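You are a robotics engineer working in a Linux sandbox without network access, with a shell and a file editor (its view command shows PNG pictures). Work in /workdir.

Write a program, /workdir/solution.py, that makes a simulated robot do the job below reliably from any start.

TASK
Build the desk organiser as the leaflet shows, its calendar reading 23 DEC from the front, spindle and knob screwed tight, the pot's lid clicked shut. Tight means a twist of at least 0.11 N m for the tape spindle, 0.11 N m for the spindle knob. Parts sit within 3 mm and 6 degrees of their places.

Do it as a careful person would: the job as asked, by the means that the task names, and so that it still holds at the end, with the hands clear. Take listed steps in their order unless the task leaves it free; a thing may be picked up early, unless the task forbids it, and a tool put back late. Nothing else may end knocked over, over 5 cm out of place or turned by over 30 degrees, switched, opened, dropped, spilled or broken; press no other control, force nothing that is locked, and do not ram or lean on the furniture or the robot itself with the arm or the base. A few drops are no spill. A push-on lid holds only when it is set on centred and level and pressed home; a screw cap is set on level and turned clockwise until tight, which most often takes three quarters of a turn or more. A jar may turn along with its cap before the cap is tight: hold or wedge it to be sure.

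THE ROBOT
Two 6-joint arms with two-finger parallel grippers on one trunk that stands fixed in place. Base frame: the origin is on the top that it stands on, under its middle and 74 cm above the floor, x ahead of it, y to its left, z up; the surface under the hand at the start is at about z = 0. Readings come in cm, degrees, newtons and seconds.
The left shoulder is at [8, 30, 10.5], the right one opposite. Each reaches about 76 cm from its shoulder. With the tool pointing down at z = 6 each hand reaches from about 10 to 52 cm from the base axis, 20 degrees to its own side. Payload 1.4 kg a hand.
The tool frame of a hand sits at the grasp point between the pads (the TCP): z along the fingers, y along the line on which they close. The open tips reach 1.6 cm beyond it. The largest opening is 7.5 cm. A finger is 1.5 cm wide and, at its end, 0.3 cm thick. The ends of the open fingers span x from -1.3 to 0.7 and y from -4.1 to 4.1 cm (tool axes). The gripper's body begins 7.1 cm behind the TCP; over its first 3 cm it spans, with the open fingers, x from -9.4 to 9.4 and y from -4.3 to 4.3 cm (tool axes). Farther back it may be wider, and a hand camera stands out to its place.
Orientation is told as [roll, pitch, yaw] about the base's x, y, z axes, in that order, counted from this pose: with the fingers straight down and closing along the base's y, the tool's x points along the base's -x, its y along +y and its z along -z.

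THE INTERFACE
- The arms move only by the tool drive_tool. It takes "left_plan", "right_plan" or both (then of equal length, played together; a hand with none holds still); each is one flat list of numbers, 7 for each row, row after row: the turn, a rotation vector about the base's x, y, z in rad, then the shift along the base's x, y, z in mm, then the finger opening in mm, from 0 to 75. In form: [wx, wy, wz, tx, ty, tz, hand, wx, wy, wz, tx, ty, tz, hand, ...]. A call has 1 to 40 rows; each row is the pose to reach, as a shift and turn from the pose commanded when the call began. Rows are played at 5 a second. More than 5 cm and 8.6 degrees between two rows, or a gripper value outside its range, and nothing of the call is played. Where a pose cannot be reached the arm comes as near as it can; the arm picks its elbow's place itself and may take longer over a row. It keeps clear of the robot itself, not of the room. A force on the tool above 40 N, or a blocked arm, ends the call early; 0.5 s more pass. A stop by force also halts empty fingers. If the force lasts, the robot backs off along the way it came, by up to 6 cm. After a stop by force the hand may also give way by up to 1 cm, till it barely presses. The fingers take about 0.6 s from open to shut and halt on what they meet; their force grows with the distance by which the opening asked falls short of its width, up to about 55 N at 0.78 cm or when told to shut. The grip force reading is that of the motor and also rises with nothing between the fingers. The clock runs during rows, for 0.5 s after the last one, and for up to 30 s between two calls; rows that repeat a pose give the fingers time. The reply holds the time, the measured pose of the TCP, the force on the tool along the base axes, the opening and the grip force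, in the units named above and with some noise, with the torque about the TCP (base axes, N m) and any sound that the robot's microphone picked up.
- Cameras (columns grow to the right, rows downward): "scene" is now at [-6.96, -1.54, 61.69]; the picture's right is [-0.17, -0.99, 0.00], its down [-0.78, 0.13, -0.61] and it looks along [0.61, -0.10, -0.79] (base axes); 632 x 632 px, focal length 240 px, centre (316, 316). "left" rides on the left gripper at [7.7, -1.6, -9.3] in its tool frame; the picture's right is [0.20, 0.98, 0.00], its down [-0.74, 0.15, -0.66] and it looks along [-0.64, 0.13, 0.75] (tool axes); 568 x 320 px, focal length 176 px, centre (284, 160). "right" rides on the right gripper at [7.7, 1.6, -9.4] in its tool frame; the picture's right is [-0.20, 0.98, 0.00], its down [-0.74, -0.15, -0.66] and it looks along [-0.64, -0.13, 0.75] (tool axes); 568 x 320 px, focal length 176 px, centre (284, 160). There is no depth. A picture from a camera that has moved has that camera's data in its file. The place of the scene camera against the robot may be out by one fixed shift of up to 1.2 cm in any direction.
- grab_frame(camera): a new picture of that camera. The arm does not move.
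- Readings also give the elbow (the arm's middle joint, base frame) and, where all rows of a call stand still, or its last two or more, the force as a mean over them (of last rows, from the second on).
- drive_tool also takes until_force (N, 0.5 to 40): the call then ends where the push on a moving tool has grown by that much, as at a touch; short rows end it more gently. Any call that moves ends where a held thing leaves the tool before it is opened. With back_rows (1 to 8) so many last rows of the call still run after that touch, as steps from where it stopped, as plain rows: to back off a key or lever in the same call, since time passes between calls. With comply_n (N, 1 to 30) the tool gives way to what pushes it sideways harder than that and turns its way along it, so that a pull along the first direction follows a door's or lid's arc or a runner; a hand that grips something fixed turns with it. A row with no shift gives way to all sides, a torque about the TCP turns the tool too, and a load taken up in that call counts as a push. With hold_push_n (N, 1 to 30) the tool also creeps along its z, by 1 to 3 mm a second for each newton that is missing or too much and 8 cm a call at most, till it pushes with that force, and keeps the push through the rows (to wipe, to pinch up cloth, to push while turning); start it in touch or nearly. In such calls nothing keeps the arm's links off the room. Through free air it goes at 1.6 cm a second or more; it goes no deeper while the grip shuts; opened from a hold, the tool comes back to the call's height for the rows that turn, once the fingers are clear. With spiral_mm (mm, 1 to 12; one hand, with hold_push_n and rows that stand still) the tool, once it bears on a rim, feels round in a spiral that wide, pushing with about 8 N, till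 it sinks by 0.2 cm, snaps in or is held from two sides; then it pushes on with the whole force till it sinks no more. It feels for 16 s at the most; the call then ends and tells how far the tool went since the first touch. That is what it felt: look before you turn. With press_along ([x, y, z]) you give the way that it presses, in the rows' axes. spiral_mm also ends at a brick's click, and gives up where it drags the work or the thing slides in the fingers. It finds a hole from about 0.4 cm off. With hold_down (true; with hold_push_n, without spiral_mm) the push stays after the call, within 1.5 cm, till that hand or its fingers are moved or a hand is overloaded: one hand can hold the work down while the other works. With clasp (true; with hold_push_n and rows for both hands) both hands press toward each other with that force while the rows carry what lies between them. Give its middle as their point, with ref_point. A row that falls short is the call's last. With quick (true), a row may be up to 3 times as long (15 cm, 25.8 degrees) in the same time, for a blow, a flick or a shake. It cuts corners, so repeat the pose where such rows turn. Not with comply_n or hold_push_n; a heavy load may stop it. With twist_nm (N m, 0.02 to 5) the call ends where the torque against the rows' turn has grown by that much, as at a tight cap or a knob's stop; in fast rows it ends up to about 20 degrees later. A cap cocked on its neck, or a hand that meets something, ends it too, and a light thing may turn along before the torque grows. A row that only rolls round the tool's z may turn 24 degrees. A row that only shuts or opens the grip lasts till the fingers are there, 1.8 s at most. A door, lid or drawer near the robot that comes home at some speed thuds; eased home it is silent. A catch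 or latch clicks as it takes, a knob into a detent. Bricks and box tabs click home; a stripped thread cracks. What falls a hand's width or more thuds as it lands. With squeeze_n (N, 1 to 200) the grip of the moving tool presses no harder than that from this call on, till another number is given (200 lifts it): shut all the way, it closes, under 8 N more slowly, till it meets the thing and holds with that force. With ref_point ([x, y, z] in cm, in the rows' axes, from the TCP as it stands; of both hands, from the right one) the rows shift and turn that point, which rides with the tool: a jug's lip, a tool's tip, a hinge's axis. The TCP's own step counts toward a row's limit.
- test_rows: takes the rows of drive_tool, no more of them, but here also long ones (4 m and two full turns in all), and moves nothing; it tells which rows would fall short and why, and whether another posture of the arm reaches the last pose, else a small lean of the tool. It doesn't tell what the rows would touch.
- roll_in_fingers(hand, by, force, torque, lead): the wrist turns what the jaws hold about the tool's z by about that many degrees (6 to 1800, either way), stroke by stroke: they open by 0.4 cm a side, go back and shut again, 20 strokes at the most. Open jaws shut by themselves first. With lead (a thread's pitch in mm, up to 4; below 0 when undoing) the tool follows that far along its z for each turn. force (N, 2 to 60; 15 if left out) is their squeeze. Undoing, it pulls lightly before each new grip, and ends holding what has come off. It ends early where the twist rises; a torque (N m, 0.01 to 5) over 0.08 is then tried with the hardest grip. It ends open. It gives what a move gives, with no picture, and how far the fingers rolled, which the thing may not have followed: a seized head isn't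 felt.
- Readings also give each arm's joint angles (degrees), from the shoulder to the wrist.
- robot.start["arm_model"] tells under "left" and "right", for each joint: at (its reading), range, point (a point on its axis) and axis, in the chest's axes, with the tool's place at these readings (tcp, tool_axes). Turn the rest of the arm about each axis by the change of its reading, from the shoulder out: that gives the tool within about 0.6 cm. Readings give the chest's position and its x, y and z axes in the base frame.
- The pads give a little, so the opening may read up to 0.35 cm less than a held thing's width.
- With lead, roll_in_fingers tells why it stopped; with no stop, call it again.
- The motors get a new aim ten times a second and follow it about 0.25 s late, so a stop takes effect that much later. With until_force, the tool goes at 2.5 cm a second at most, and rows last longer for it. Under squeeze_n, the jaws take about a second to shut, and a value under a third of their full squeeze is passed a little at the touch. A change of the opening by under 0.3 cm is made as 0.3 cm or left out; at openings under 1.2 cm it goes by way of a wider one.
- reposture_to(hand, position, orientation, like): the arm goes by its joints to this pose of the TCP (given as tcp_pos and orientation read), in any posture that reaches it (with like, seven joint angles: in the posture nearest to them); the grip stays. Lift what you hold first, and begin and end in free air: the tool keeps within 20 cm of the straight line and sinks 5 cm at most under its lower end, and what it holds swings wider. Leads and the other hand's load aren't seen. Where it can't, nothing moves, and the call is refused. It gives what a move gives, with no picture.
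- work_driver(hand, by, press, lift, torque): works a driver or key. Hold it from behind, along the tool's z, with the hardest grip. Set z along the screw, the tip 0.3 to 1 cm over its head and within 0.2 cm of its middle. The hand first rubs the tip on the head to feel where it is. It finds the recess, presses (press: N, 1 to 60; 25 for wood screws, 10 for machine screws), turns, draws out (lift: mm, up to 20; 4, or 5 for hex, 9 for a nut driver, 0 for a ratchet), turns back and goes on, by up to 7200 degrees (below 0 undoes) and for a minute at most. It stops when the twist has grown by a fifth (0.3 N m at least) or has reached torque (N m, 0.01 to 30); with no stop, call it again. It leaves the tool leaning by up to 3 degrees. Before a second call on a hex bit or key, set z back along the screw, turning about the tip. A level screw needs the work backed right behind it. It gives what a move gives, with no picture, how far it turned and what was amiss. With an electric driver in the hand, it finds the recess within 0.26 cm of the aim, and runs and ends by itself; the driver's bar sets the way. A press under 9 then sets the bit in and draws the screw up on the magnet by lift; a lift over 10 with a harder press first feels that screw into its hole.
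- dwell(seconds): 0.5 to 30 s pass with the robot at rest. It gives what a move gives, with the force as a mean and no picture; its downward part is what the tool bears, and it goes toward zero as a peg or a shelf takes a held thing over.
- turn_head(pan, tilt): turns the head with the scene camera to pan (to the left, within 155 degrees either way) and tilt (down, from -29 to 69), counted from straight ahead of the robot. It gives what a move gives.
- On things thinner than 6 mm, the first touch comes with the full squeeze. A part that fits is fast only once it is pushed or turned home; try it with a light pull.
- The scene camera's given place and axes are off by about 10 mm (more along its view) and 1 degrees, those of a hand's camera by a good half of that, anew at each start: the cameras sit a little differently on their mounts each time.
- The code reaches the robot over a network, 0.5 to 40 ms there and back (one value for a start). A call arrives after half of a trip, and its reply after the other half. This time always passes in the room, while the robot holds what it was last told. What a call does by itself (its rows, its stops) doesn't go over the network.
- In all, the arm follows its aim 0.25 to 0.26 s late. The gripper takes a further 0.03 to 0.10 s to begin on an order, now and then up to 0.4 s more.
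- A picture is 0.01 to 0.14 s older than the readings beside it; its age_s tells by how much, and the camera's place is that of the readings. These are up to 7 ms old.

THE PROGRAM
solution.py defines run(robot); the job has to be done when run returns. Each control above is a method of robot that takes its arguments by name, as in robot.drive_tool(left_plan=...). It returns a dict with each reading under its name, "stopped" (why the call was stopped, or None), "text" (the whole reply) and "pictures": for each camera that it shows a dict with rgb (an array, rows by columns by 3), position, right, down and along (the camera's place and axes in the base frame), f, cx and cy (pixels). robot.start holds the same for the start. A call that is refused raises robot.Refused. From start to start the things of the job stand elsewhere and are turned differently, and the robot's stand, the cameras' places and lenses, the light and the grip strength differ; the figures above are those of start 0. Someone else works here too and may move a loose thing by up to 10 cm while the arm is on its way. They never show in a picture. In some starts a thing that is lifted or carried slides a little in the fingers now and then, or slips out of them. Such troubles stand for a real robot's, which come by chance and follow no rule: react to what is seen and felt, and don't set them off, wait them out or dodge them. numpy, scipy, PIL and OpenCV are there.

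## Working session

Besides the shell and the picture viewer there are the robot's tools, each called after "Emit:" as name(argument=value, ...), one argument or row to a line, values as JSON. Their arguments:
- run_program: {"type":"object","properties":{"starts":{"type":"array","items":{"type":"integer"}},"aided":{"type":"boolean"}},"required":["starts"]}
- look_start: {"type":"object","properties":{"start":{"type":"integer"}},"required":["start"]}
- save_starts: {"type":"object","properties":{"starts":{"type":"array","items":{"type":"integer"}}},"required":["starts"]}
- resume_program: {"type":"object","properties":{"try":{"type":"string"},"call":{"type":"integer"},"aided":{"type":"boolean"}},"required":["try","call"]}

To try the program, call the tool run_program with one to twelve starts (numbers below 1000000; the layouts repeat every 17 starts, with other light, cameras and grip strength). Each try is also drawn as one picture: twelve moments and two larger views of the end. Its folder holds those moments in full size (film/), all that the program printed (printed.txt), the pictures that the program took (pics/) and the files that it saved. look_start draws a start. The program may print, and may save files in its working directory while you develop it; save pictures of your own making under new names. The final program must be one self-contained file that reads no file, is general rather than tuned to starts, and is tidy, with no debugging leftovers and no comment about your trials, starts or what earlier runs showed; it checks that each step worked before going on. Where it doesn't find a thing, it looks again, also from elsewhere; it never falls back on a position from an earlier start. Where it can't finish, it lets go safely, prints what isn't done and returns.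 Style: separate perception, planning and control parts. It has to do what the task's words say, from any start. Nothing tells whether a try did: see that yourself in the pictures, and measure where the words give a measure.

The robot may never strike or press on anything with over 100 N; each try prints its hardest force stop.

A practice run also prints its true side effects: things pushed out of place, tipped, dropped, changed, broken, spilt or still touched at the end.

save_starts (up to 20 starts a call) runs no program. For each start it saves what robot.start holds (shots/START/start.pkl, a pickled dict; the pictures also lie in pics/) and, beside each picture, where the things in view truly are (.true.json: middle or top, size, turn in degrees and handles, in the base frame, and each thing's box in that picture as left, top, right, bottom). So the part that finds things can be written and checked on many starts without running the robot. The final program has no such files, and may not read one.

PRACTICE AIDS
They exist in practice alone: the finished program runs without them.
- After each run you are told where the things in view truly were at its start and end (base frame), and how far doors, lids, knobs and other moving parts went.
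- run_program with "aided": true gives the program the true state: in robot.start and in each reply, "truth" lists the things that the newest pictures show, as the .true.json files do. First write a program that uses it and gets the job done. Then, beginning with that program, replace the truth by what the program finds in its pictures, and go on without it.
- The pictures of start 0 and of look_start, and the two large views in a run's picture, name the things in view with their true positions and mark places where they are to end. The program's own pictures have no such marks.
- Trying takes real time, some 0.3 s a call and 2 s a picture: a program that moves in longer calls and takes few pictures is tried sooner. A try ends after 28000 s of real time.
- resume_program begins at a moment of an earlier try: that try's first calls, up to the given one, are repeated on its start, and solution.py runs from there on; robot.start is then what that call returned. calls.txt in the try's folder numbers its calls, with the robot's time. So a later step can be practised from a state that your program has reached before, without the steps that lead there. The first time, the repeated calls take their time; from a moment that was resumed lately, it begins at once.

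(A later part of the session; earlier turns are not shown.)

```bash
cd /workdir; sed -n 251,480p src/40_world.py
```

```text
        around = corners + 0.8 * unit((corners - place[:3, 3]) * [1, 1, 0])
        floors = self.floor(np.vstack([around, place[:3, 3]]))
        flat = abs(floors - corners[:, 2].min()).max() < 0.15
        covariance = doubt(0.6, 0.06 if flat else 0.4, 1.0 if flat else 9.0, 9, place)
        if thing.kind.round:
            covariance[5], covariance[:, 5] = 0, 0
        return place, covariance, None

    def hidden_share(self, side, tool, target, opening, without=None):
        """How much of the place round a point the hand's camera would not see from a tool pose."""
        back = inverse(tool @ self.cameras[side].local)
        solids = [(solid, tool @ place) for solid, place in gripper_solids(opening)]
        for thing in self.known():
            if thing is not without and not thing.fixture and norm((thing.pose[:3, 3] - target)[:2]) > 2:
                solids += thing.placed_solids()
        points = apply(back, target + np.c_[circle(1.8, sides=8), np.zeros(8)])
        return hidden(points, [(solid, back @ place, 0.0) for solid, place in solids]).mean()

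    # Tracking

    def see(self, camera, picture, things=None):
        """Takes in what one picture shows of some things, or of all."""
        view = View(camera, picture, self.whites.get(camera))
        self.whites[camera] = view.white
        self.looks += 1
        if camera in SIDES:
            hand = self.hands[camera]
            hand.follow(camera_reading(picture) @ inverse(self.mounts[camera]))
            if hand.opening > 3.5 and hand.finger_fits < 8 and not self.load_of(hand):
                fit = self.fit(view, hand, finger_shape(hand.opening), [])
                if fit.quality > 0.8:
                    self.accept(view, hand, fit, 0.04, 0.1)
                    hand.finger_fits += 1
        for thing in sorted(things or self.known(), key=lambda t: (t is not self.base, not t.fixture, -t.seen)):
            if thing.known:
                self.track(view, thing)
        return view

    def blockers(self, view, thing):
        back = inverse(self.cameras[view.camera].pose)
        rows = [(solid, back @ place, 0.15) for side in SIDES for solid, place in self.arm_solids(side)]
        for other in self.known():
            if other is not thing:
                margin = -0.1 if other.fixture or other.seated else 0.05
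                rows += [(solid, back @ place, margin) for solid, place in other.placed_solids()]
        return rows

    def fit(self, view, frame, shape, blockers, extra=0.0):
        camera = self.cameras[view.camera]
        expected, slopes = relation(camera, frame)
        covariance = self.belief.spread(slopes) + extra + doubt(0.02, 0.02, 0.05, 0.05)
        return Fit(view, shape, expected, covariance, camera.pose[2, :3], blockers)

    def accept(self, view, frame, fit, shift_error, turn_error):
        """Takes in a fit, allowing for errors that its edges share."""
        _, slopes = relation(self.cameras[view.camera], frame)
        trust = np.linalg.inv(np.eye(6) + fit.information @ doubt(shift_error, shift_error, turn_error, turn_error))
        self.belief.absorb(slopes, trust @ fit.information, trust @ fit.wish)

    def confirm(self, view, thing, fit, blockers):
        error = norm(fit.place[:3, 3]) * (0.0006 if thing is self.base else 0.0012)
        error *= 4 if thing.name == "leaflet" else 1
        self.accept(view, thing, fit, error, error / thing.shape.radius / DEG * 1.5)
        thing.seen, thing.misses = self.looks, 0
        thing.sure |= view.camera in SIDES and fit.quality > 0.8 and fit.share > 0.45 and fit.length > 70
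        if thing.sure:
            thing.last_seen, thing.searched = thing.pose[:3, 3], 0.0
        if len(thing.kind.turns) > 1 and not (thing.seated or thing.holder):
            thing.read_faces(view, fit.place, blockers)

    def track(self, view, thing):
        """Follows a thing that should be in view; one that is plainly not there is lost."""
        place = inverse(self.cameras[view.camera].pose) @ thing.pose
        if not view.shows(apply(place, thing.shape.edges[::8, :3])).any():
            return
        blockers = self.blockers(view, thing)
        fit = self.fit(view, thing, thing.shape, blockers)
        if fit.length < 40:
            return
        if thing.holder and fit.quality < 0.85 and self.notice_slide(view, thing, fit, blockers):
            return
        if fit.quality > 0.72:
            self.confirm(view, thing, fit, blockers)
        elif (fit.share > 0.3 or thing is self.base and fit.length > 300) and (not thing.seated or self.base.seen == self.looks):
            self.retrieve(view, thing, fit, blockers)

    def notice_slide(self, view, part, plain, blockers):
        """Tries whether a held part has slid down between the pads."""
        slide = doubt(0.15, 0.7, 0, 0, part.pose) + part.play(inverse(part.local), 0, 0, 0.5, 4)
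        fit = self.fit(view, part, part.shape, blockers, slide)
        slid = fit.quality > max(0.72, plain.quality + 0.15) and norm(fit.step[:3] - plain.step[:3]) > 0.35
        if slid:
            part.loosen(slide)
            self.confirm(view, part, fit, blockers)
        return slid

    def retrieve(self, view, thing, failed, blockers):
        """Tries whether a thing has only shifted a little. A part that is done is not readily doubted."""
        if thing.done and (thing.kind.threaded or failed.quality > 0.6):
            return
        if thing.fixture:
            shift = doubt(0.6, 0.05, 0.1, 2, thing.pose)
        else:
            shift = doubt(0.5, 0.4, 7, 0 if thing.kind.round else 8)
        fit = self.fit(view, thing, thing.shape, blockers, shift)
        sunk = thing.seated and not thing.kind.proud and seat_error(self, thing)[0][2] + fit.step[2] < -0.12
        plain_view = failed.share > 0.5 or thing is self.base and failed.length > 300
        if fit.quality > max(0.8, failed.quality + 0.15) and fit.share > 0.3 and not sunk:
            thing.loosen(shift)
            self.confirm(view, thing, fit, blockers)
        elif max(fit.quality, failed.quality) < 0.55 and plain_view and not (thing.holder or thing.fastened):
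            thing.misses += 2 if failed.length > 120 else 1
            if thing.misses >= (4 if thing.fixture or thing.seated else 2):
                thing.lose()

    # Searching

    def search(self, view):
        """Looks in one picture for the things that are missing, the large ones first."""
        for thing in sorted(self.missing(), key=lambda t: (not t.fixture, t.name == "leaflet", -t.shape.radius)):
            if thing.fixture or all(other.known for other in self.things.values() if other.fixture):
                self.find(view, thing)
        points = apply(inverse(self.cameras[view.camera].pose), self.ground)
        clear = view.shows(points, 12)
        clear[clear] = ~hidden(points[clear], self.blockers(view, None))
        for thing in self.missing():
            thing.searched += clear * (view.focal / np.linalg.norm(points, axis=1) / 5) ** 2

    def likely_place(self, thing):
        """Where a missing thing was last seen, else the board on which it comes."""
        if thing.last_seen is not None:
            return thing.last_seen
        board = self.things[thing.kind.board]
        return board.pose[:3, 3] if board.known and not thing.fixture else self.ground.mean(0)

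    def cover(self, view, thing):
        """The pixels that something known already explains."""
        back = inverse(self.cameras[view.camera].pose)
        solids = self.arm_solids("left") + self.arm_solids("right")
        for other in self.known():
            if thing.fixture or not other.fixture or other.name == "leaflet":
                solids += other.placed_solids()
        mask = np.zeros(view.rgb.shape[:2], np.uint8)
        for solid, place in solids:
            corners = apply(back @ place, solid.corners)
            if (corners[:, 2] > 1).mean() > 0.6:
                cv2.fillConvexPoly(mask, view.hull(corners), 1, shift=4)
        return mask > 0

    def guesses(self, thing):
        """The places to try for a thing, in groups. Each row of a group is a rotation with its positions."""
        kind = thing.kind
        if thing.fixture:
            half = {"tray": (-72, -10), "rack": (5, 46)}.get(thing.name, (-35, 20))
            spots = grid_points((38, 62) if thing.name == "leaflet" else (15, 48), half, 1.5)
            yaws = np.arange(-90, 90, 6) if thing is self.base else np.arange(-30, 31, 6)
            return [[(rot_z(yaw * DEG), np.c_[spots, np.zeros(len(spots))]) for yaw in yaws]]
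        spots = grid_points(*WORK_AREA, 0.4 if kind.key_colour == "metal" else 0.8)
        floors = self.floor(spots)

        def resting(rests):
            return [(rot_z(yaw * DEG) @ rest, np.c_[spots, floors - (thing.shape.corners @ rest[2]).min()]) for rest in rests
                    for yaw in ([0] if kind.round and rest is UPRIGHT else range(0, kind.period, 15))]

        homes = [self.things["rack"].pose @ slot for slot in kind.slots]
        if thing.last_seen is not None:
            homes.append(seat_pose(self, thing))
        return [resting(kind.rests) + [(home[:3, :3], home[None, :3, 3]) for home in homes], resting(kind.falls * thing.strayed)]

    def candidates(self, view, kind, guesses, covered):
        """The few guesses at which a thing's colour best fills its outline."""
        back = inverse(self.cameras[view.camera].pose)
        signs = (view.match(kind.key_colour) * ~covered).astype(np.float32)
        middle = kind.key_corners.mean(0)
        inner = middle + (kind.key_corners[np.linspace(0, len(kind.key_corners) - 1, 8).astype(int)] - middle) * 0.7
        outer = middle + (inner - middle) * 2.2
        rough = []
        for rotation, places in guesses:
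            places = places[view.shows(apply(back, places + rotation @ middle))]
            for chunk in np.array_split(places, len(places) // 30000 + 1) if len(places) else ():
                inside, outside = (view.sample(signs, view.project(apply(back, chunk[:, None] + points @ rotation.T)))
                                   for points in (inner, outer))
                scores = inside.mean(1) - (AW.get(kind.key_colour, 0.8) - 0.1) * outside.mean(1)
                rough += [(scores[i], pose(chunk[i], rotation)) for i in np.argsort(-scores)[:60] if scores[i] > 0.15]
        rough = [place for _, place in sorted(rough, key=lambda row: -row[0])[:400]]
        fills = [view.fill(kind.key_colour, apply(back @ place, kind.key_corners), covered) for place in rough]
        chosen = []
        for index in np.argsort(fills)[::-1]:
            if fills[index] < 0.25 or len(chosen) == 6:
                break
            gaps = [difference(rough[index], other) for other in chosen]
            near = [gap for gap in gaps if norm(gap[:3]) < 5]
            if len(near) < 3 and all(norm(gap[:3]) > 2 or norm(gap[3:]) > 0.5 for gap in near):
                chosen.append(rough[index])
        return chosen

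    def variants(self, thing, place):
        """Other poses with much the same outline: the base turned about, or a part that leans on a board's edge."""
        if thing is self.base:
            return [place @ pose(rotation=rot_z(math.pi))]
        corners = thing.shape.corners @ place[:3, :3].T
        floors = self.floor(place[:3, 3] + corners)
        if thing.fixture or np.ptp(floors) < 0.3:
            return []
        uphill = unit((floors - floors.mean()) @ corners * [1, 1, 0])
        tilt = rot(np.cross(uphill, Z) * math.asin(min(np.ptp(floors) / np.ptp(corners @ uphill) / 0.75, 0.7)))
        return [pose((*place[:2, 3], floors.min() - (corners @ tilt[2]).min()), tilt @ place[:3, :3])]

    def find(self, view, thing):
        """Fits a missing thing at each likely pose, and takes the best fit if it is convincing."""
        covered = self.cover(view, thing)
        places = [place for group in self.guesses(thing) for place in self.candidates(view, thing.kind, group, covered)]
        needed, best = 0.85 if thing is self.base else 0.7, None
        for place in places + [other for place in places for other in self.variants(thing, place)]:
            estimate = self.at_rest(thing, place)
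            thing.found(*estimate)
            blockers = self.blockers(view, thing)
            fit = self.fit(view, thing, thing.shape, blockers)
            thing.placed = False
            fill = view.fill(thing.kind.key_colour, apply(fit.place, thing.kind.key_corners), covered)
            merit = fit.quality + 0.5 * fill
            if fit.quality > needed and fit.share > 0.4 and fill > 0.3 and (best is None or merit > best[0]):
                best = merit, estimate, fit, blockers
        if best:
            thing.found(*best[1])
            if thing.parent is None:
                # The first guess came from this picture too, and must not count as a second measurement.
                thing.loosen(doubt(6, 0, 0, 0, thing.pose))
            self.confirm(view, thing, *best[2:])
```

```bash
cd /workdir; cat src/50_routes.py src/55_moves.py
```

```text
# ---------------------------------------------------------------------------
# Planning: free space, routes and viewpoints
# ---------------------------------------------------------------------------

ROOM = 1.6
TALLEST_PART = 10.5
# How far the gripper goes for a radian of each joint.
LEVERS = np.array([40, 35, 30, 24, 18, 12])
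PARKED = {"left": hand_pose((26, 44, 17), 35 * DEG, 8 * DEG), "right": hand_pose((6, -56, 17), -90 * DEG, 8 * DEG)}


def padded(points, pad):
    return np.c_[points, np.full(len(points), pad)]


@functools.cache
def surface_of(solid, step):
    return solid.surface(step)


def gripper_body(opening):
    """Points on the gripper, each with the padding that it needs."""
    fingers = [padded(surface_of(solid, 0.7 if solid.centre[2] > -2 else 1.3) + side * opening / 2 * Y, 0.0)
               for side, solid in FINGER_SOLIDS]
    return np.vstack(fingers + [padded(surface_of(solid, 2.4), 0.4) for solid in (RAIL, MOTOR, CAMERA_ARM)])


def loaded_body(opening, part, in_hand):
    load = [padded(apply(in_hand, surface_of(solid, 1.2)), 0.0) for solid in part.shape.solids]
    return np.vstack([gripper_body(opening)] + load)


class Space:
    """What one arm can run into; alone takes it that the other arm has made way.
    Each obstacle has the clearance that a grasp should keep from it."""

    def __init__(self, world, side, without=None, alone=False):
        self.hand = world.hands[side]
        other_arm = [] if alone else world.arm_solids(SIDES[1 - SIDES.index(side)])
        rows = [(solid, place, 1.0, ROOM) for solid, place in other_arm + [(POST, pose())]]
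        for thing in world.known():
            if thing is not without and thing.parent is not self.hand:
                pad = 0.7 if thing.name == "leaflet" or not (thing.sure or thing.fixture) else 0.0
                wish = 0.3 if thing.fixture and not pad else 0.8 if thing.seated else ROOM
                rows += [(solid, place, pad, wish) for solid, place in thing.placed_solids()]
        self.obstacles = [row[:3] for row in rows]
        self.wishes = np.array([0.3, 0.3] + [row[3] for row in rows])
        self.blind = bool(world.missing())
        self.camera = world.mounts[side][:3, 3] + (0.6, 0, -0.6)

    def own_gap(self, joints):
        """How far the camera keeps from its own upper arm, and the palm from the shoulder."""
        points, _, tools = self.hand.chain.frames(joints)
        camera, palm = (apply_each(tools, np.array([self.camera, (-1, 0, -6)])) - points[:, [1]]).swapaxes(0, 1)
        along = unit(points[:, 2] - points[:, 1])
        beside = camera - along * (camera * along).sum(1, keepdims=True).clip(0, Chain.UPPER)
        return np.minimum(np.linalg.norm(beside, axis=1) - 6.6, np.linalg.norm(palm, axis=1) - 11.7)

    def gaps(self, joints, body):
        """For each posture, its distance from the table, from its own arm and from each obstacle."""
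        points, tools = self.hand.frames_at(joints)
        shares = np.linspace(0.2, 1, 5)[:, None]
        links = [points[:, [i]] + shares * (points[:, [i + 1]] - points[:, [i]]) for i in (2, 3)]
        cloud = np.concatenate([apply_each(tools, body[:, :3])] + links, 1)
        pads = np.r_[body[:, 3], np.full(10, 4.5)]
        lowest = cloud[..., 2] - pads
        gaps = np.full((len(joints), len(self.wishes)), 2 * ROOM)
        gaps[:, 0], gaps[:, 1] = lowest.min(1), self.own_gap(joints)
        low, high = (cloud - pads[:, None]).min(1), (cloud + pads[:, None]).max(1)
        for column, (solid, place, pad) in enumerate(self.obstacles, 2):
            corners = apply(place, solid.corners)
            least, most = corners.min(0) - 2 * ROOM - pad, corners.max(0) + 2 * ROOM + pad
            near = ((high > least) & (low < most)).all(1)
            rows, columns = np.nonzero(near[:, None] & (lowest < most[2]))
            if len(rows):
                distances = solid.distance(apply(inverse(place), cloud[rows, columns])) - pads[columns] - pad
                np.minimum.at(gaps[:, column], rows, distances)
        return gaps

    def clearance(self, joints, body):
        """For each posture, its clearance and how little a route should like it."""
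        gaps = self.gaps(joints, body)
        clearance = np.minimum(gaps.min(1), gaps[:, 0] - TALLEST_PART * self.blind)
        return clearance, 0.5 * np.maximum(2 * ROOM - clearance, 0) ** 2 + 0.3 * np.maximum(TALLEST_PART + ROOM - gaps[:, 0], 0)

    def room_to_open(self, opening):
        """The nearest posture in which the fingers can safely take another opening."""
        here, change = self.hand.joints, abs(opening - self.hand.opening)
        body = np.vstack([gripper_body(width) for width in np.linspace(self.hand.opening, opening, 2 + int(change))])
        postures = np.vstack([here, self.waypoints(here, here, 12, np.random.default_rng(0))])
        lack = np.maximum(0.8 - self.gaps(postures, body).min(1), 0)
        return postures[(np.linalg.norm((postures - here) * LEVERS, axis=1) + 100 * lack).argmin()]

    def waypoints(self, start, end, count, random):
        """Postures above and between two others; where the wrist can bend no farther, the tool leans outward."""
        chain = self.hand.chain
        shifts = random.normal(0, 0.4, (count, 3))
        shifts[:6], shifts[:, 2] = 0, 1
        shifts *= np.r_[1.5, 3, 5, 7, 10, 13, random.uniform(2, 16, count - 6)][:, None]
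        a, b = (chain.solve(shifted(chain.forward(joints), shifts)) for joints in (start, end))
        middles = a + random.uniform(0, 1, (count, 6)) * (b - a)
        middles += random.normal((0, -8, 4, 0, 0, 0), (5, 12, 12, 8, 8, 15), (count, 6)) * DEG
        return np.clip(np.vstack([a, b, middles]), chain.low + 2 * DEG, chain.high - 2 * DEG)

    def route(self, start, end, body, count=24):
        """The postures and clearances along a safe way, or None. Legs are checked once they look best."""
        if self.gaps(end[None], body).min() < -0.2:
            return None
        nodes = np.vstack([start, end, self.waypoints(start, end, count, np.random.default_rng(count))])
        clearance, dislike = self.clearance(nodes, body)

        def needed(joints):
            away = np.linalg.norm((joints[:, None] - nodes[:2]) * LEVERS, axis=2)
            return np.minimum((clearance[:2] - 0.15 + 0.1 * np.maximum(away - 8, 0)).min(1), ROOM)

        lengths = np.linalg.norm((nodes[:, None] - nodes) * LEVERS, axis=2)
        weights = np.where(clearance >= needed(nodes), 1 + dislike, math.inf)
        costs, legs = (lengths + 1e-6) * (weights[:, None] + weights) / 2 + 1, {}
        while len(legs) < 25 * count:
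            _, before = dijkstra(costs, indices=0, return_predecessors=True)
            if before[1] < 0:
                break
            way = [(before[1], 1)]
            while way[0][0]:
                way.insert(0, (before[way[0][0]], way[0][0]))
            if all(leg in legs for leg in way):
                return [np.concatenate(column) for column in zip(*(legs[leg] for leg in way))]
            for a, b in set(way) - set(legs):
                joints = np.linspace(nodes[a], nodes[b], 2 + int(lengths[a, b] / 1.5))
                gaps, dislikes = self.clearance(joints, body)
                legs[a, b] = joints, gaps
                costs[a, b] = lengths[a, b] * (1 + dislikes.mean()) + 1 if (gaps >= needed(joints)).all() else math.inf
        return self.route(start, end, body, 3 * count) if count < 70 else None


def reach_cost(hand, joints):
    margin = hand.chain.margin(joints)
    return np.where(margin > DEG, 3 * DEG / np.maximum(margin, DEG), math.inf)


def next_sight(world, part, busy):
    """A thing that is still in doubt and the point to look at for it, or None twice."""
    here = world.hands[busy or "right"].pose[:3, 3]
    sights = [(thing, thing.pose[:3, 3]) for thing in world.known()
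              if not (thing.fixture or thing.holder or thing.sure and (thing.legible or thing is not part))]
    for thing in world.missing():
        near = np.exp(-0.5 * (np.linalg.norm(world.ground - world.likely_place(thing), axis=1) / 13) ** 2)
        chance = (near + 0.01) / (1 + thing.searched) ** 2
        spread = np.exp(-(np.linalg.norm(world.ground[:, None] - world.ground, axis=2) / 8) ** 2)
        sights.append((thing, world.ground[(spread @ chance).argmax()]))
    return min(sights, key=lambda sight: norm(sight[1] - here), default=(None, None))


def plan_view(world, thing, target, earlier, busy, sides):
    """An arm and its posture for a close look at a point, unlike the earlier camera places."""
    shapes = np.array(list(itertools.product(np.arange(-180, 180, 15) * DEG, (0, 5, 11), (4 * DEG, 14 * DEG, 28 * DEG))))
    yaws, backs, leans = shapes.T
    spots = target * [1, 1, 0] - backs[:, None] * (rot_z(yaws) @ X) + 15.5 * Z
    tools, options = hand_pose(spots, yaws, leans), []
    for side in sides:
        hand = world.hands[side]
        joints = hand.joints_for(tools)
        cameras = tools @ world.cameras[side].local
        sight = target - cameras[:, :3, 3]
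        costs = reach_cost(hand, joints) + np.linalg.norm(sight, axis=1) / 4 + 1.5 * (side != busy)
        costs += np.linalg.norm((joints - hand.joints) * LEVERS, axis=1) / 40
        costs += 8 * np.maximum(0.85 - (unit(sight) * cameras[:, :3, 2]).sum(1), 0)
        if thing.known and thing.kind.round and not thing.legible:
            costs -= 15 * abs(unit(sight) @ thing.pose[:3, 2])
        if thing.known and thing.kind.slots and thing.last_seen is not None:
            costs -= 8 * abs(unit(sight) @ thing.pose[:3, 1])
        for place in earlier:
            costs += 6 * np.exp(-(np.linalg.norm(cameras[:, :3, 3] - place, axis=1) / 8) ** 2)
        options += [(costs[i], side, joints[i], tools[i]) for i in np.argsort(costs)[:40] if costs[i] < math.inf]
    spaces, best = {side: Space(world, side, alone=True) for side in sides}, (math.inf, None, None)
    for cost, side, joints, tool in sorted(options, key=lambda row: row[0]):
        if cost < best[0] and spaces[side].gaps(joints[None], gripper_body(WIDEST)).min() > ROOM:
            cost += 8 * world.hidden_share(side, tool, target, WIDEST)
            best = min(best, (cost, side, joints), key=lambda row: row[0])
    return best[1:]
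# ---------------------------------------------------------------------------
# Planning: grasps, and the moves that bring a part to its seat
# ---------------------------------------------------------------------------

PICK_GAP, TIGHT_GAP, RELEASE_GAP = 0.7, 0.35, 0.2
REGRASP_COST = 6.0
# grasp is the tool's pose in the part's axes, and opening that of the fingers round the part's width.
# spot is the part's pose on the table, or None for its seat, where it is to be turned by spin.
Move = collections.namedtuple("Move", "side grasp width opening spin spot")


@functools.cache
def grasps_of(kind):
    """Tool poses in a part's axes, the width between the pads in each, and its cost."""
    rows = []
    for grip in kind.grips:
        first = X if grip.closing @ Z else -Z
        for angle in np.arange(-180, 180, 7.5):
            along = rot(grip.closing * angle * DEG) @ first
            rotation = np.c_[np.cross(grip.closing, along), grip.closing, along]
            rows += [(pose(point - depth * along, rotation), grip.width, 0.4 * i + 0.8 * k + 1.5 * abs(point[0]))
                     for i, point in enumerate(grip.points) for k, depth in enumerate(grip.depths)
                     if abs(angle) <= grip.lean]
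    return [np.array(column) for column in zip(*rows)]


def way_out(tool):
    """The most upward direction in which open fingers can leave what is between them."""
    return unit(Z - tool[:3, 1] * tool[2, 1])


def way_out_length(part, place, tool):
    """How far the open fingers have to go to be clear of the part."""
    top = apply(place, part.shape.corners)[:, 2].max()
    return max(top + 1.0 - apply(tool, 1.6 * Z)[2], 2.0)


def screw_stroke(world, side, part, grasp, sense):
    """The postures along the longest stroke that an arm can make round a part on its stud."""
    hand, seat = world.hands[side], seat_pose(world, part)
    angles = sense * np.arange(48) * 5 * DEG
    heights = seat_error(world, part)[0][2] + PITCH * np.minimum(angles, 0) / (2 * math.pi)
    spins = rot_z(yaw_of(inverse(seat) @ hand.pose @ inverse(grasp)) + angles)
    joints = hand.joints_for(seat @ pose(heights[:, None] * Z, spins) @ grasp)
    margins = hand.chain.margin(joints)
    gaps = Space(world, side, part).gaps(joints, gripper_body(part.shape.size[0] + 2 * PICK_GAP))
    free = (margins >= min(4 * DEG, margins[0])) & (gaps >= np.minimum(0.3, gaps[0] - 0.2)).all(1)
    return np.vstack([hand.joints, joints[1:max(2, np.r_[free, False].argmin())]])


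def free_spots(world, part):
    """Poses in which the part could be put down on flat, open ground."""
    points = grid_points((13, 46), (-62, 24), 3.0)
    radius = part.shape.radius
    around = world.floor((points[:, None] + circle(radius + 1, sides=12)).reshape(-1, 2)).reshape(len(points), -1)
    floors = world.floor(points)
    room = np.linalg.norm(points[:, None] - [hand.chain.foot[:2] for hand in world.hands.values()], axis=2).min(1) - 12
    for thing in world.known():
        if thing is not part and thing.name not in ("tray", "rack"):
            level = apply(inverse(thing.pose), np.c_[points, floors + 1])
            room = np.minimum(room, thing.shape.distance(level) - radius)
    merit = np.where((np.ptp(np.c_[around, floors], axis=1) < 0.1) & (room > 1.5), np.minimum(room, 7), -math.inf)
    merit -= 0.06 * sum(np.linalg.norm(points - place[:2, 3], axis=1) for place in (part.pose, seat_pose(world, part)))
    attitudes = []
    for rest, turn in itertools.product(part.kind.rests, [UPRIGHT] if part.kind.round else part.kind.turns):
        if abs(rest @ turn @ part.shape.size)[2] < 5 or part.kind.round:
            attitudes += [rot_z(yaw * DEG) @ rest @ turn for yaw in range(0, 360 if part.kind.round else part.kind.period, 15)]
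    attitudes = np.reshape(attitudes, (-1, 3, 3))
    heights = -(attitudes[:, 2] @ part.shape.corners.T).min(1)
    spots = []
    while len(spots) < 12 and merit.max() > -math.inf:
        best = merit.argmax()
        spots.append(pose(np.r_[points[best], floors[best]] + heights[:, None] * Z, attitudes))
        merit[np.linalg.norm(points - points[best], axis=1) < 7] = -math.inf
    return np.reshape(spots, (-1, 4, 4))


class MovePlanner:
    """Searches for the cheapest chain of picks and placings, with either arm, from where a part
    lies to its seat. Costs are rough at first, and are made exact only along the best chain."""

    def __init__(self, world, part, gap):
        self.world, self.part, self.kind, self.gap = world, part, part.kind, gap
        self.grasps, self.widths, self.preferences = grasps_of(part.kind)
        if part.holder:
            self.grasps = np.concatenate([inverse(part.local)[None], self.grasps])
            self.widths, self.preferences = np.r_[part.held_width + 0.1, self.widths], np.r_[0, self.preferences]
        self.spaces = {side: Space(world, side, part, alone=True) for side in SIDES}
        self.places, self.roles = np.zeros((0, 4, 4)), np.zeros(0, str)
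        self.costs, self.exact = np.zeros((0, 2 * len(self.grasps))), set()
        self.add(part.pose @ self.kind.spins, "source")
        if part.holder:
            held = (0, len(self.grasps) * (part.holder is world.hands[SIDES[1]]))
            self.costs[:] = math.inf
            self.costs[held], self.exact = 0.0, {held}
        self.add(seat_pose(world, part) @ self.kind.spins, "seat")

    def add(self, places, role):
        upward = np.einsum("pi,gij->pgj", places[:, 2], self.grasps)
        down, cant = -upward[..., 2], abs(upward[..., 1])
        bottoms = (places[:, 2, :3] @ self.part.shape.corners.T).min(1) + places[:, 2, 3]
        lowest = (upward[..., :3] @ GRIPPER_PROFILE.T).min(-1) + upward[..., 3]
        fit = (down > 0.3) & (cant < 0.4) & (lowest > bottoms[:, None] + 0.15)
        if role == "seat" and self.kind.fastening:
            fit &= self.grasps[:, 2, 2] < -0.993
        rows, columns = np.nonzero(fit)
        tools = places[rows] @ self.grasps[columns]
        costs = np.full((len(places), 2, len(self.grasps)), math.inf)
        for index, side in enumerate(SIDES):
            hand = self.world.hands[side]
            joints = hand.joints_for(tools)
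            reach = reach_cost(hand, joints) + 5 * (role == "seat" and self.kind.fastening == "screw") * (joints[:, 5] > 0)
            costs[:, index][fit] = reach + (np.arccos(down[fit].clip(-1, 1)) / (25 * DEG)) ** 2 + 4 * cant[fit]
        costs += self.preferences / 2
        for failure in self.part.failures:
            near = np.linalg.norm(tools[:, :2, 3] - failure[:2, 3], axis=1) < 4
            likeness = np.exp(((tools[:, :3, :3] * failure[:3, :3]).sum((1, 2)) - 3) / 0.15)
            costs[rows, :, columns] += (2 * near * likeness)[:, None]
        self.places, self.roles = np.concatenate([self.places, places]), np.r_[self.roles, [role] * len(places)]
        self.costs = np.vstack([self.costs, costs.reshape(-1, self.costs.shape[1])])

    def column(self, column):
        index, grasp = divmod(column, len(self.grasps))
        return SIDES[index], self.grasps[grasp], self.widths[grasp]

    def crowding(self, row, column):
        """The cost of what stands near the gripper on its way in and out."""
        side, grasp, width = self.column(column)
        space, place, seat = self.spaces[side], self.places[row], self.roles[row] == "seat"
        tool = place @ grasp
        length = max(way_out_length(self.part, place, tool), seat * (self.kind.entry + 2.0))
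        joints = space.hand.joints_for(shifted(tool, np.linspace(0, length, 6)[:, None] * way_out(tool)))
        opening = min(width + (RELEASE_GAP if seat else 2 * self.gap), WIDEST)
        body = gripper_body(opening)
        gaps = space.gaps(joints, body).min(0)
        own = (self.part.shape.distance(apply(grasp, body[:, :3])) - body[:, 3]).min()
        if min(gaps.min(), own) < (-0.1 if seat else 0.1) or space.hand.chain.margin(joints).min() < DEG / 2:
            return math.inf
        hidden_share = self.world.hidden_share(side, shifted(tool, length * Z), place[:3, 3], opening, self.part)
        return 0.6 * np.maximum(1 / (gaps.clip(0) + 0.05) - 1 / space.wishes, 0).sum() + 3 * hidden_share + 6 * hidden_share ** 4 * (not seat)

    def cheapest(self):
        """The cost of the best chain by the present costs, and its links: from, column, to."""
        ahead, stages = np.where(self.roles == "seat", 0.0, math.inf), []
        for _ in range(3 if "spot" in self.roles else 1):
            landing = self.costs + np.where(self.roles == "source", math.inf, ahead)[:, None]
            total = self.costs + landing.min(0) + REGRASP_COST
            stages.append((total.argmin(1), landing.argmin(0)))
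            ahead = np.where(self.roles == "seat", 0.0, total.min(1))
        row = np.where(self.roles == "source", ahead, math.inf).argmin()
        cost, chain = ahead[row], []
        for columns, rows in reversed(stages):
            if cost < math.inf and self.roles[row] != "seat":
                chain.append((row, columns[row], rows[columns[row]]))
                row = chain[-1][2]
        return cost, chain

    def search(self, rounds):
        for _ in range(rounds):
            cost, chain = self.cheapest()
            rough = {(row, column) for start, column, end in chain for row in (start, end)} - self.exact
            if not rough:
                return cost, chain
            for entry in rough:
                self.costs[entry] += self.crowding(*entry)
            self.exact |= rough
        unchecked = np.ones(self.costs.shape, bool)
        unchecked[tuple(zip(*self.exact))] = False
        kept, self.costs = self.costs, np.where(unchecked, math.inf, self.costs)
        best, self.costs = self.cheapest(), kept
        return best

    def first_move(self):
        """The move to make now, or None."""
        cost, chain = self.search(400)
        if cost > 2 * REGRASP_COST + 6 and not self.part.seated:
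            self.add(free_spots(self.world, self.part), "spot")
            cost, chain = self.search(300)
        if cost == math.inf:
            return None
        start, column, end = chain[0]
        side, grasp, width = self.column(column)
        spin, opening = self.kind.spins[start], min(width + 2 * self.gap, WIDEST)
        if self.roles[end] == "spot":
            return Move(side, spin @ grasp, width, opening, None, self.places[end] @ inverse(spin))
        return Move(side, spin @ grasp, width, opening, self.kind.spins[end - len(self.kind.spins)] @ inverse(spin), None)


def plan_move(world, part):
    """The next move for a part, or None; where there is little room the fingers open less widely."""
    return MovePlanner(world, part, PICK_GAP).first_move() or MovePlanner(world, part, TIGHT_GAP).first_move()
```

```bash
cd /workdir; cat src/60_arm.py; cat exp/trace.py; cat mk.sh b.sh
```

```text
# ---------------------------------------------------------------------------
# Control: moving one arm
# ---------------------------------------------------------------------------


class Setback(Exception):
    """A step did not go as planned."""


class Arm:
    """Brings a hand's true pose where it is wanted. Each command leads by as much as its joint trails."""

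    TRAIL = Hand.FRICTION + Hand.BACKLASH
    FREE_LEAN = 24 * DEG

    def __init__(self, robot, world, side):
        self.robot, self.world, self.side = robot, world, side
        self.hand = world.hands[side]
        self.chain = self.hand.chain
        self.command, self.opening = self.hand.joints, self.hand.opening
        self.snapped = False

    def drive(self, rows, **options):
        """Plays rows of joint commands in one call. Tells whether nothing stopped the arm."""
        origin, tools = self.chain.forward(self.command), self.chain.forward(np.array(rows))
        turns = Rotation.from_matrix(tools[:, :3, :3] @ origin[:3, :3].T).as_rotvec()
        plan = np.c_[turns, 10 * (tools[:, :3, 3] - origin[:3, 3]), np.full(len(tools), 10 * min(self.opening, WIDEST))]
        try:
            reply = self.robot.drive_tool(**{f"{self.side}_plan": plan.ravel().tolist()}, **options)
        except self.robot.Refused as refusal:
            self.relax()
            raise Setback(f"a move was refused: {refusal}") from refusal
        self.world.read(reply, self.side, rows)
        short = "out of reach" in reply["text"]
        self.command = self.hand.reading if reply["stopped"] or short else rows[-1]
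        self.snapped |= any(sound in str(reply.get("heard")) for sound in ("snap", "click"))
        part = self.world.load_of(self.hand)
        if part and self.opening == 0 and self.hand.opening < part.held_width - 0.35:
            part.dropped()
            raise Setback(f"the {part.name} slipped out")
        if short:
            raise Setback("the arm fell short")
        return not reply["stopped"]

    def play(self, path, speeds, pace=7 * DEG, pause=False, **options):
        """Follows some postures, at speeds in cm a row and turning by pace a row at most;
        with pause the fingers move first."""
        tools = self.chain.forward(path)
        steps = np.diff(path, axis=0)
        lengths = np.maximum(np.linalg.norm(np.diff(tools[:, :3, 3], axis=0), axis=1),
                             0.6 * np.linalg.norm(steps * LEVERS, axis=1))
        turns = Rotation.from_matrix(tools[1:, :3, :3] @ tools[:-1, :3, :3].swapaxes(1, 2)).magnitude()
        gone = lengths.cumsum() - lengths / 2
        speeds = np.minimum(speeds, 0.3 + 0.6 * np.minimum(gone, lengths.sum() - gone))
        times = np.r_[0, (np.maximum(lengths / speeds, turns / pace) + 1e-6).cumsum()]
        ticks = np.linspace(0, times[-1], math.ceil(times[-1]) + 1)
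        postures = np.transpose([np.interp(ticks, times, column) for column in path.T])
        rows, lead, last = [self.command] * int(pause), self.lead(), self.hand.joints
        for joints in postures[1:]:
            moving = abs(joints - last) > 0.04 * DEG
            lead, last = np.where(moving, self.TRAIL * np.sign(joints - last), lead), np.where(moving, joints, last)
            rows.append(joints + lead)
        rows.append(rows[-1])
        return all(self.drive(chunk, **options) for chunk in np.array_split(rows, math.ceil(len(rows) / 40)))

    def lead(self):
        """The share of the command's lead over the readings that friction accounts for."""
        return np.clip(self.command - self.hand.joints, -1.2 * self.TRAIL, 1.2 * self.TRAIL)

    def relax(self):
        """In free air the command cannot be far from the readings."""
        self.command = self.hand.joints + self.lead()

    def ease(self):
        """Takes a hard push off whatever the tool bears on."""
        for _ in range(2):
            lag = difference(self.chain.forward(self.hand.joints), self.chain.forward(self.command))
            if norm(lag[:3]) > 0.45 or norm(lag[3:]) > 2.5 * DEG:
                self.drive(np.linspace(self.command, self.hand.joints, 4)[1:])

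    def glide(self, goal, speed=1.5, leeway=DEG, **options):
        """Moves the tool along a straight line, as far as the joints' ranges let it."""
        here, step = self.hand.joints, difference(self.hand.pose, goal)
        shares = np.linspace(0, 1, 3 + int(2 * norm(step[:3]) + 20 * norm(step[3:])))[1:]
        path = self.hand.joints_near(np.array([nudged(self.hand.pose, share * step) for share in shares]), leeway)
        within = path.clip(np.minimum(self.chain.low, here), np.maximum(self.chain.high, here))
        if abs(path - within).max() > leeway:
            raise Setback("a place is out of reach")
        return self.play(np.vstack([here, within]), speed, **options)

    def move(self, goal, speed=1.5):
        """A straight move through free air."""
        if not self.glide(goal, speed):
            raise Setback("the arm was stopped")
        self.relax()

    def settle(self, goal, tolerance, point=(0, 0, 0), height_weight=1.0):
        """Corrects the tool's pose until a point in its axes is in place."""
        for _ in range(3):
            miss = apply(goal, point) - apply(self.hand.pose, point)
            trace("settle", miss, difference(self.hand.pose, goal)[3:] / DEG)
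            if norm(miss * [1, 1, height_weight]) < tolerance and norm(difference(self.hand.pose, goal)[3:]) < tolerance / 7:
                break
            self.move(goal)

    def travel(self, joints, opening=None):
        """Goes to a posture, round everything that is known; empty fingers first take a new opening."""
        space, load = Space(self.world, self.side), self.world.load_of(self.hand)
        change = opening is not None and abs(opening - self.hand.opening) > 0.3
        if change:
            roomy = space.room_to_open(opening)
            if norm(roomy - self.hand.joints) > DEG:
                self.travel(roomy)
            self.opening = opening
        body = loaded_body(self.hand.opening, load, load.local) if load else gripper_body(self.opening)
        route = space.route(self.hand.joints, joints, body)
        if route is None:
            raise Setback("there is no free way")
        if not self.play(route[0], np.clip(route[1][1:], 0.8, 3.0 if load else 3.5), pause=change):
            raise Setback("the arm was stopped")
        self.relax()

    def park(self):
        self.travel(self.hand.joints_for(PARKED[self.side]), None if self.world.load_of(self.hand) else WIDEST)

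    def withdraw(self, part, opening):
        """Opens the fingers and takes them up and away from a part."""
        tool, self.opening = self.hand.pose, min(opening, WIDEST)
        goal = shifted(tool, (way_out_length(part, part.pose, tool) + 0.6) * way_out(tool))
        for _ in range(3):
            if self.glide(goal, 1.0, self.FREE_LEAN, pause=True) and self.hand.pose[2, 3] > goal[2, 3] - 0.5:
                return self.relax()
        raise Setback("the fingers did not come clear")

    def grip(self, squeeze):
        self.opening = 0
        self.drive([self.command], squeeze_n=squeeze)

    def rub(self, goal, sweep, drift):
        """Swings the tool to and fro about a pose, while it drifts to one side and the other."""
        swings = np.sin(np.arange(41) * math.pi / 4)
        drifts = np.interp(np.arange(41), (0, 6, 14, 36, 40), (0, 0, 1, -1, 0))
        self.play(self.hand.joints_for(shifted(goal, swings[:, None] * sweep + drifts[:, None] * drift)), 0.25)

    def press(self, goal, depth, newtons):
        """Aims below a pose, which makes the soft arm bear down, up to a force."""
        self.drive(self.hand.joints_for(shifted(goal, -np.linspace(0.3, depth, 14)[:, None] * Z)), until_force=newtons)
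        self.ease()


# ---- development only ----
import pickle, time, os
np.set_printoptions(precision=2, suppress=True, linewidth=200)
T0 = time.process_time(); NCALL = [0]; JOB = [None]; WALL = collections.Counter()
_init = Job.__init__
def init(self, robot):
    _init(self, robot); JOB[0] = self
    if ONLY: self.parts = [p for p in self.parts if any(o in p.name for o in ONLY)]
class DevStop(BaseException): pass
RUBS = [0]
Job.__init__ = init
import sys, builtins
OUT = [open('log.txt', 'w'), sys.stdout]; SUMMARY = []
def print(*a, file=None, **k):
    builtins.print(*a, file=file or OUT[0], flush=True)
    if str(a[0]).startswith(('Stopped', 'Not done', 'The org')): SUMMARY.append(str(a[0])[:110])
def trace(*a):
    RUBS[0] += a[0] == 'rubbed'
    if a[0] == 'SETBACK':
        SUMMARY.append("%d %s" % (NCALL[0], str(a[1]).replace("the ", "")[:45]))
        if len(SUMMARY) > MAXSET: raise DevStop
    print(' ', *[round(float(x), 2) if isinstance(x, (float, np.floating)) else x for x in a])
def desc(T):
    z = T[:3, 2]; return '%s lean%.0f yaw%.0f' % (T[:3, 3].round(1), math.acos(min(1, -z[2])) / DEG, math.atan2(-T[0, 1], T[1, 1]) / DEG)
def trace_move(job, part, m):
    dest = m.spot if m.spot is not None else seat_pose(job.world, part) @ m.spin
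    print('MOVE call %d cpu %d %s %s %s -> %s %s' % (NCALL[0], time.process_time() - T0, part.name, m.side, desc(part.pose @ m.grasp), desc(dest @ m.grasp), 'seat' if m.spot is None else 'spot'), flush=True)
    snapshot(JOB[0])
def snapshot(job, name='snap'):
    w = job.world; S = dict(cov=w.belief.covariance, busy=job.scout.busy, world={k: getattr(w, k) for k in ('mounts', 'whites', 'looks')}, members=[], arms={s: (a.command, a.opening) for s, a in job.arms.items()})
    for m in w.belief.members:
        d = {k: v for k, v in m.__dict__.items() if k not in ('belief', 'kind', 'shape', 'chain', 'parent')}
        if hasattr(m, 'parent'): d['parent'] = None if m.parent is None else w.belief.members.index(m.parent)
        S['members'].append(d)
    pickle.dump(S, open(name + '%04d.pkl' % NCALL[0], 'wb'))
def restore(job, path):
    S = pickle.load(open(path, 'rb')); w = job.world; w.belief.covariance = S['cov']; job.scout.busy = S['busy']; w.__dict__.update(S['world'])
    for m, d in zip(w.belief.members, S['members']):
        if 'known' in d: d['placed'] = d.pop('known')
        if 'joints' in d: d.setdefault('reading', d['joints'])
        m.__dict__.update(d)
        if d.get('parent') is not None: m.parent = w.belief.members[d['parent']]
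    for s, a in job.arms.items(): a.command, a.opening = S['arms'][s]
def trace_view(w, v):
    k = 2; a = cv2.resize((255 * (v.rgb / 255.) ** .75).astype('u1'), None, fx=k, fy=k, interpolation=cv2.INTER_CUBIC); C = w.cameras[v.camera].pose
    for t in w.known():
        P = inverse(C) @ t.pose
        if not v.shows(apply(P, t.shape.edges[::8, :3])).any(): continue
        pr = EdgeProbe(v, t.shape, P, C[2, :3], w.blockers(v, t))
        for x, y in v.project(apply(P, pr.local)): cv2.circle(a, (int((x + .5) * k * 4), int((y + .5) * k * 4)), 3, (0, 255, 0) if t.seen == w.looks else (255, 0, 0), -1, cv2.LINE_AA, 2)
    cv2.imwrite('o%04d.jpg' % NCALL[0], (a if v.camera == 'scene' else a[::-1, ::-1])[..., ::-1])
    odd = [t.name + ('' if t.known else ':missing') + ('' if t.sure or not t.known else '?') + ('' if t.legible else ':illegible') for t in w.things.values() if not t.fixture and not (t.sure and t.legible) or not t.known]
    print('  look', NCALL[0], v.camera, ', '.join(odd), flush=True)
class Spy:
    def __init__(s, robot): s.robot = robot; s.start = robot.start; s.Refused = robot.Refused; s.log = []; s.clock = 0
    def __getattr__(s, name):
        def call(**kw):
            t = time.time(); r = getattr(s.robot, name)(**kw); NCALL[0] += 1; WALL[name] += time.time() - t
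            if name == 'grab_frame' and JOB[0]: snapshot(JOB[0], 'pre')
            cv2.imwrite('p%04d.png' % NCALL[0], list(r['pictures'].values())[0]['rgb'][..., ::-1]) if name == 'grab_frame' else None
            s.log.append((name, kw, {k: v for k, v in r.items() if k != 'pictures'}, {c: {k: v for k, v in p.items() if k != 'rgb'} for c, p in r.get('pictures', {}).items()}))
            if name != 'grab_frame':
                s.clock = r['clock']
                if s.clock > CLOCK: raise DevStop
                keys = ('clock', 'left', 'right', 'chest', 'head pan', 'stops so far')
                extra = [l for l in r['text'].split('\n') if l.strip() and not l.startswith(keys)]
                side = kw.get('hand') or ('left' if 'left_plan' in kw else 'right')
                if extra or r['stopped'] or VERBOSE: print('   >', NCALL[0], name, {k: v for k, v in kw.items() if 'plan' not in k}, 't', r['clock'], 'F', r.get(side + '_wrist_force'), 'grip', r.get(side + '_opening'), r.get(side + '_gripper_force'), 'STOP' if r['stopped'] else '', extra, flush=True)
            return r
        return call
VERBOSE = False; RESUME = None; ONLY = None; CLOCK = 1700; MAXSET = 8; HOOK = None
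real_run = run
def run(robot):
    spy = Spy(robot)
    try:
        if RESUME:
            NCALL[0] = int(RESUME[-8:-4]); print('FIRST', NCALL[0]); spy.start = pickle.load(open(os.path.dirname(RESUME) + '/start.pkl', 'rb'))
            Scout.begin = lambda self: restore(JOB[0], RESUME)
        pickle.dump(spy.start, open('start.pkl', 'wb'))
        if HOOK: job = Job(spy); job.scout.begin(); return HOOK(job)
        real_run(spy)
    except DevStop: SUMMARY.append('DEVSTOP')
    except Exception as e:
        import traceback; traceback.print_exc(file=OUT[0]); SUMMARY.append('EXCEPTION %r' % e)
    finally:
        pickle.dump(spy.log, open('log.pkl', 'wb')); print('calls', NCALL[0], 'cpu', time.process_time() - T0, {k: round(v) for k, v in WALL.items()}, file=OUT[0])
        builtins.print('calls %d t %d rubs %d; ' % (NCALL[0], spy.clock, RUBS[0]) + '; '.join(SUMMARY)[-500:])
#!/bin/bash
# usage: mk.sh ['python lines appended']  -> development build of solution.py
cd /workdir; ./b.sh src/*.py exp/trace.py; printf '%s\n' "$1" >> solution.py; python3 -m py_compile solution.py
#!/bin/bash
# usage: b.sh files... -> solution.py
cd /workdir; : > solution.py; first=1
for f in "$@"; do [ $first = 1 ] || printf '\n\n' >> solution.py; first=0; cat $f >> solution.py; done
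python3 -m py_compile solution.py
```

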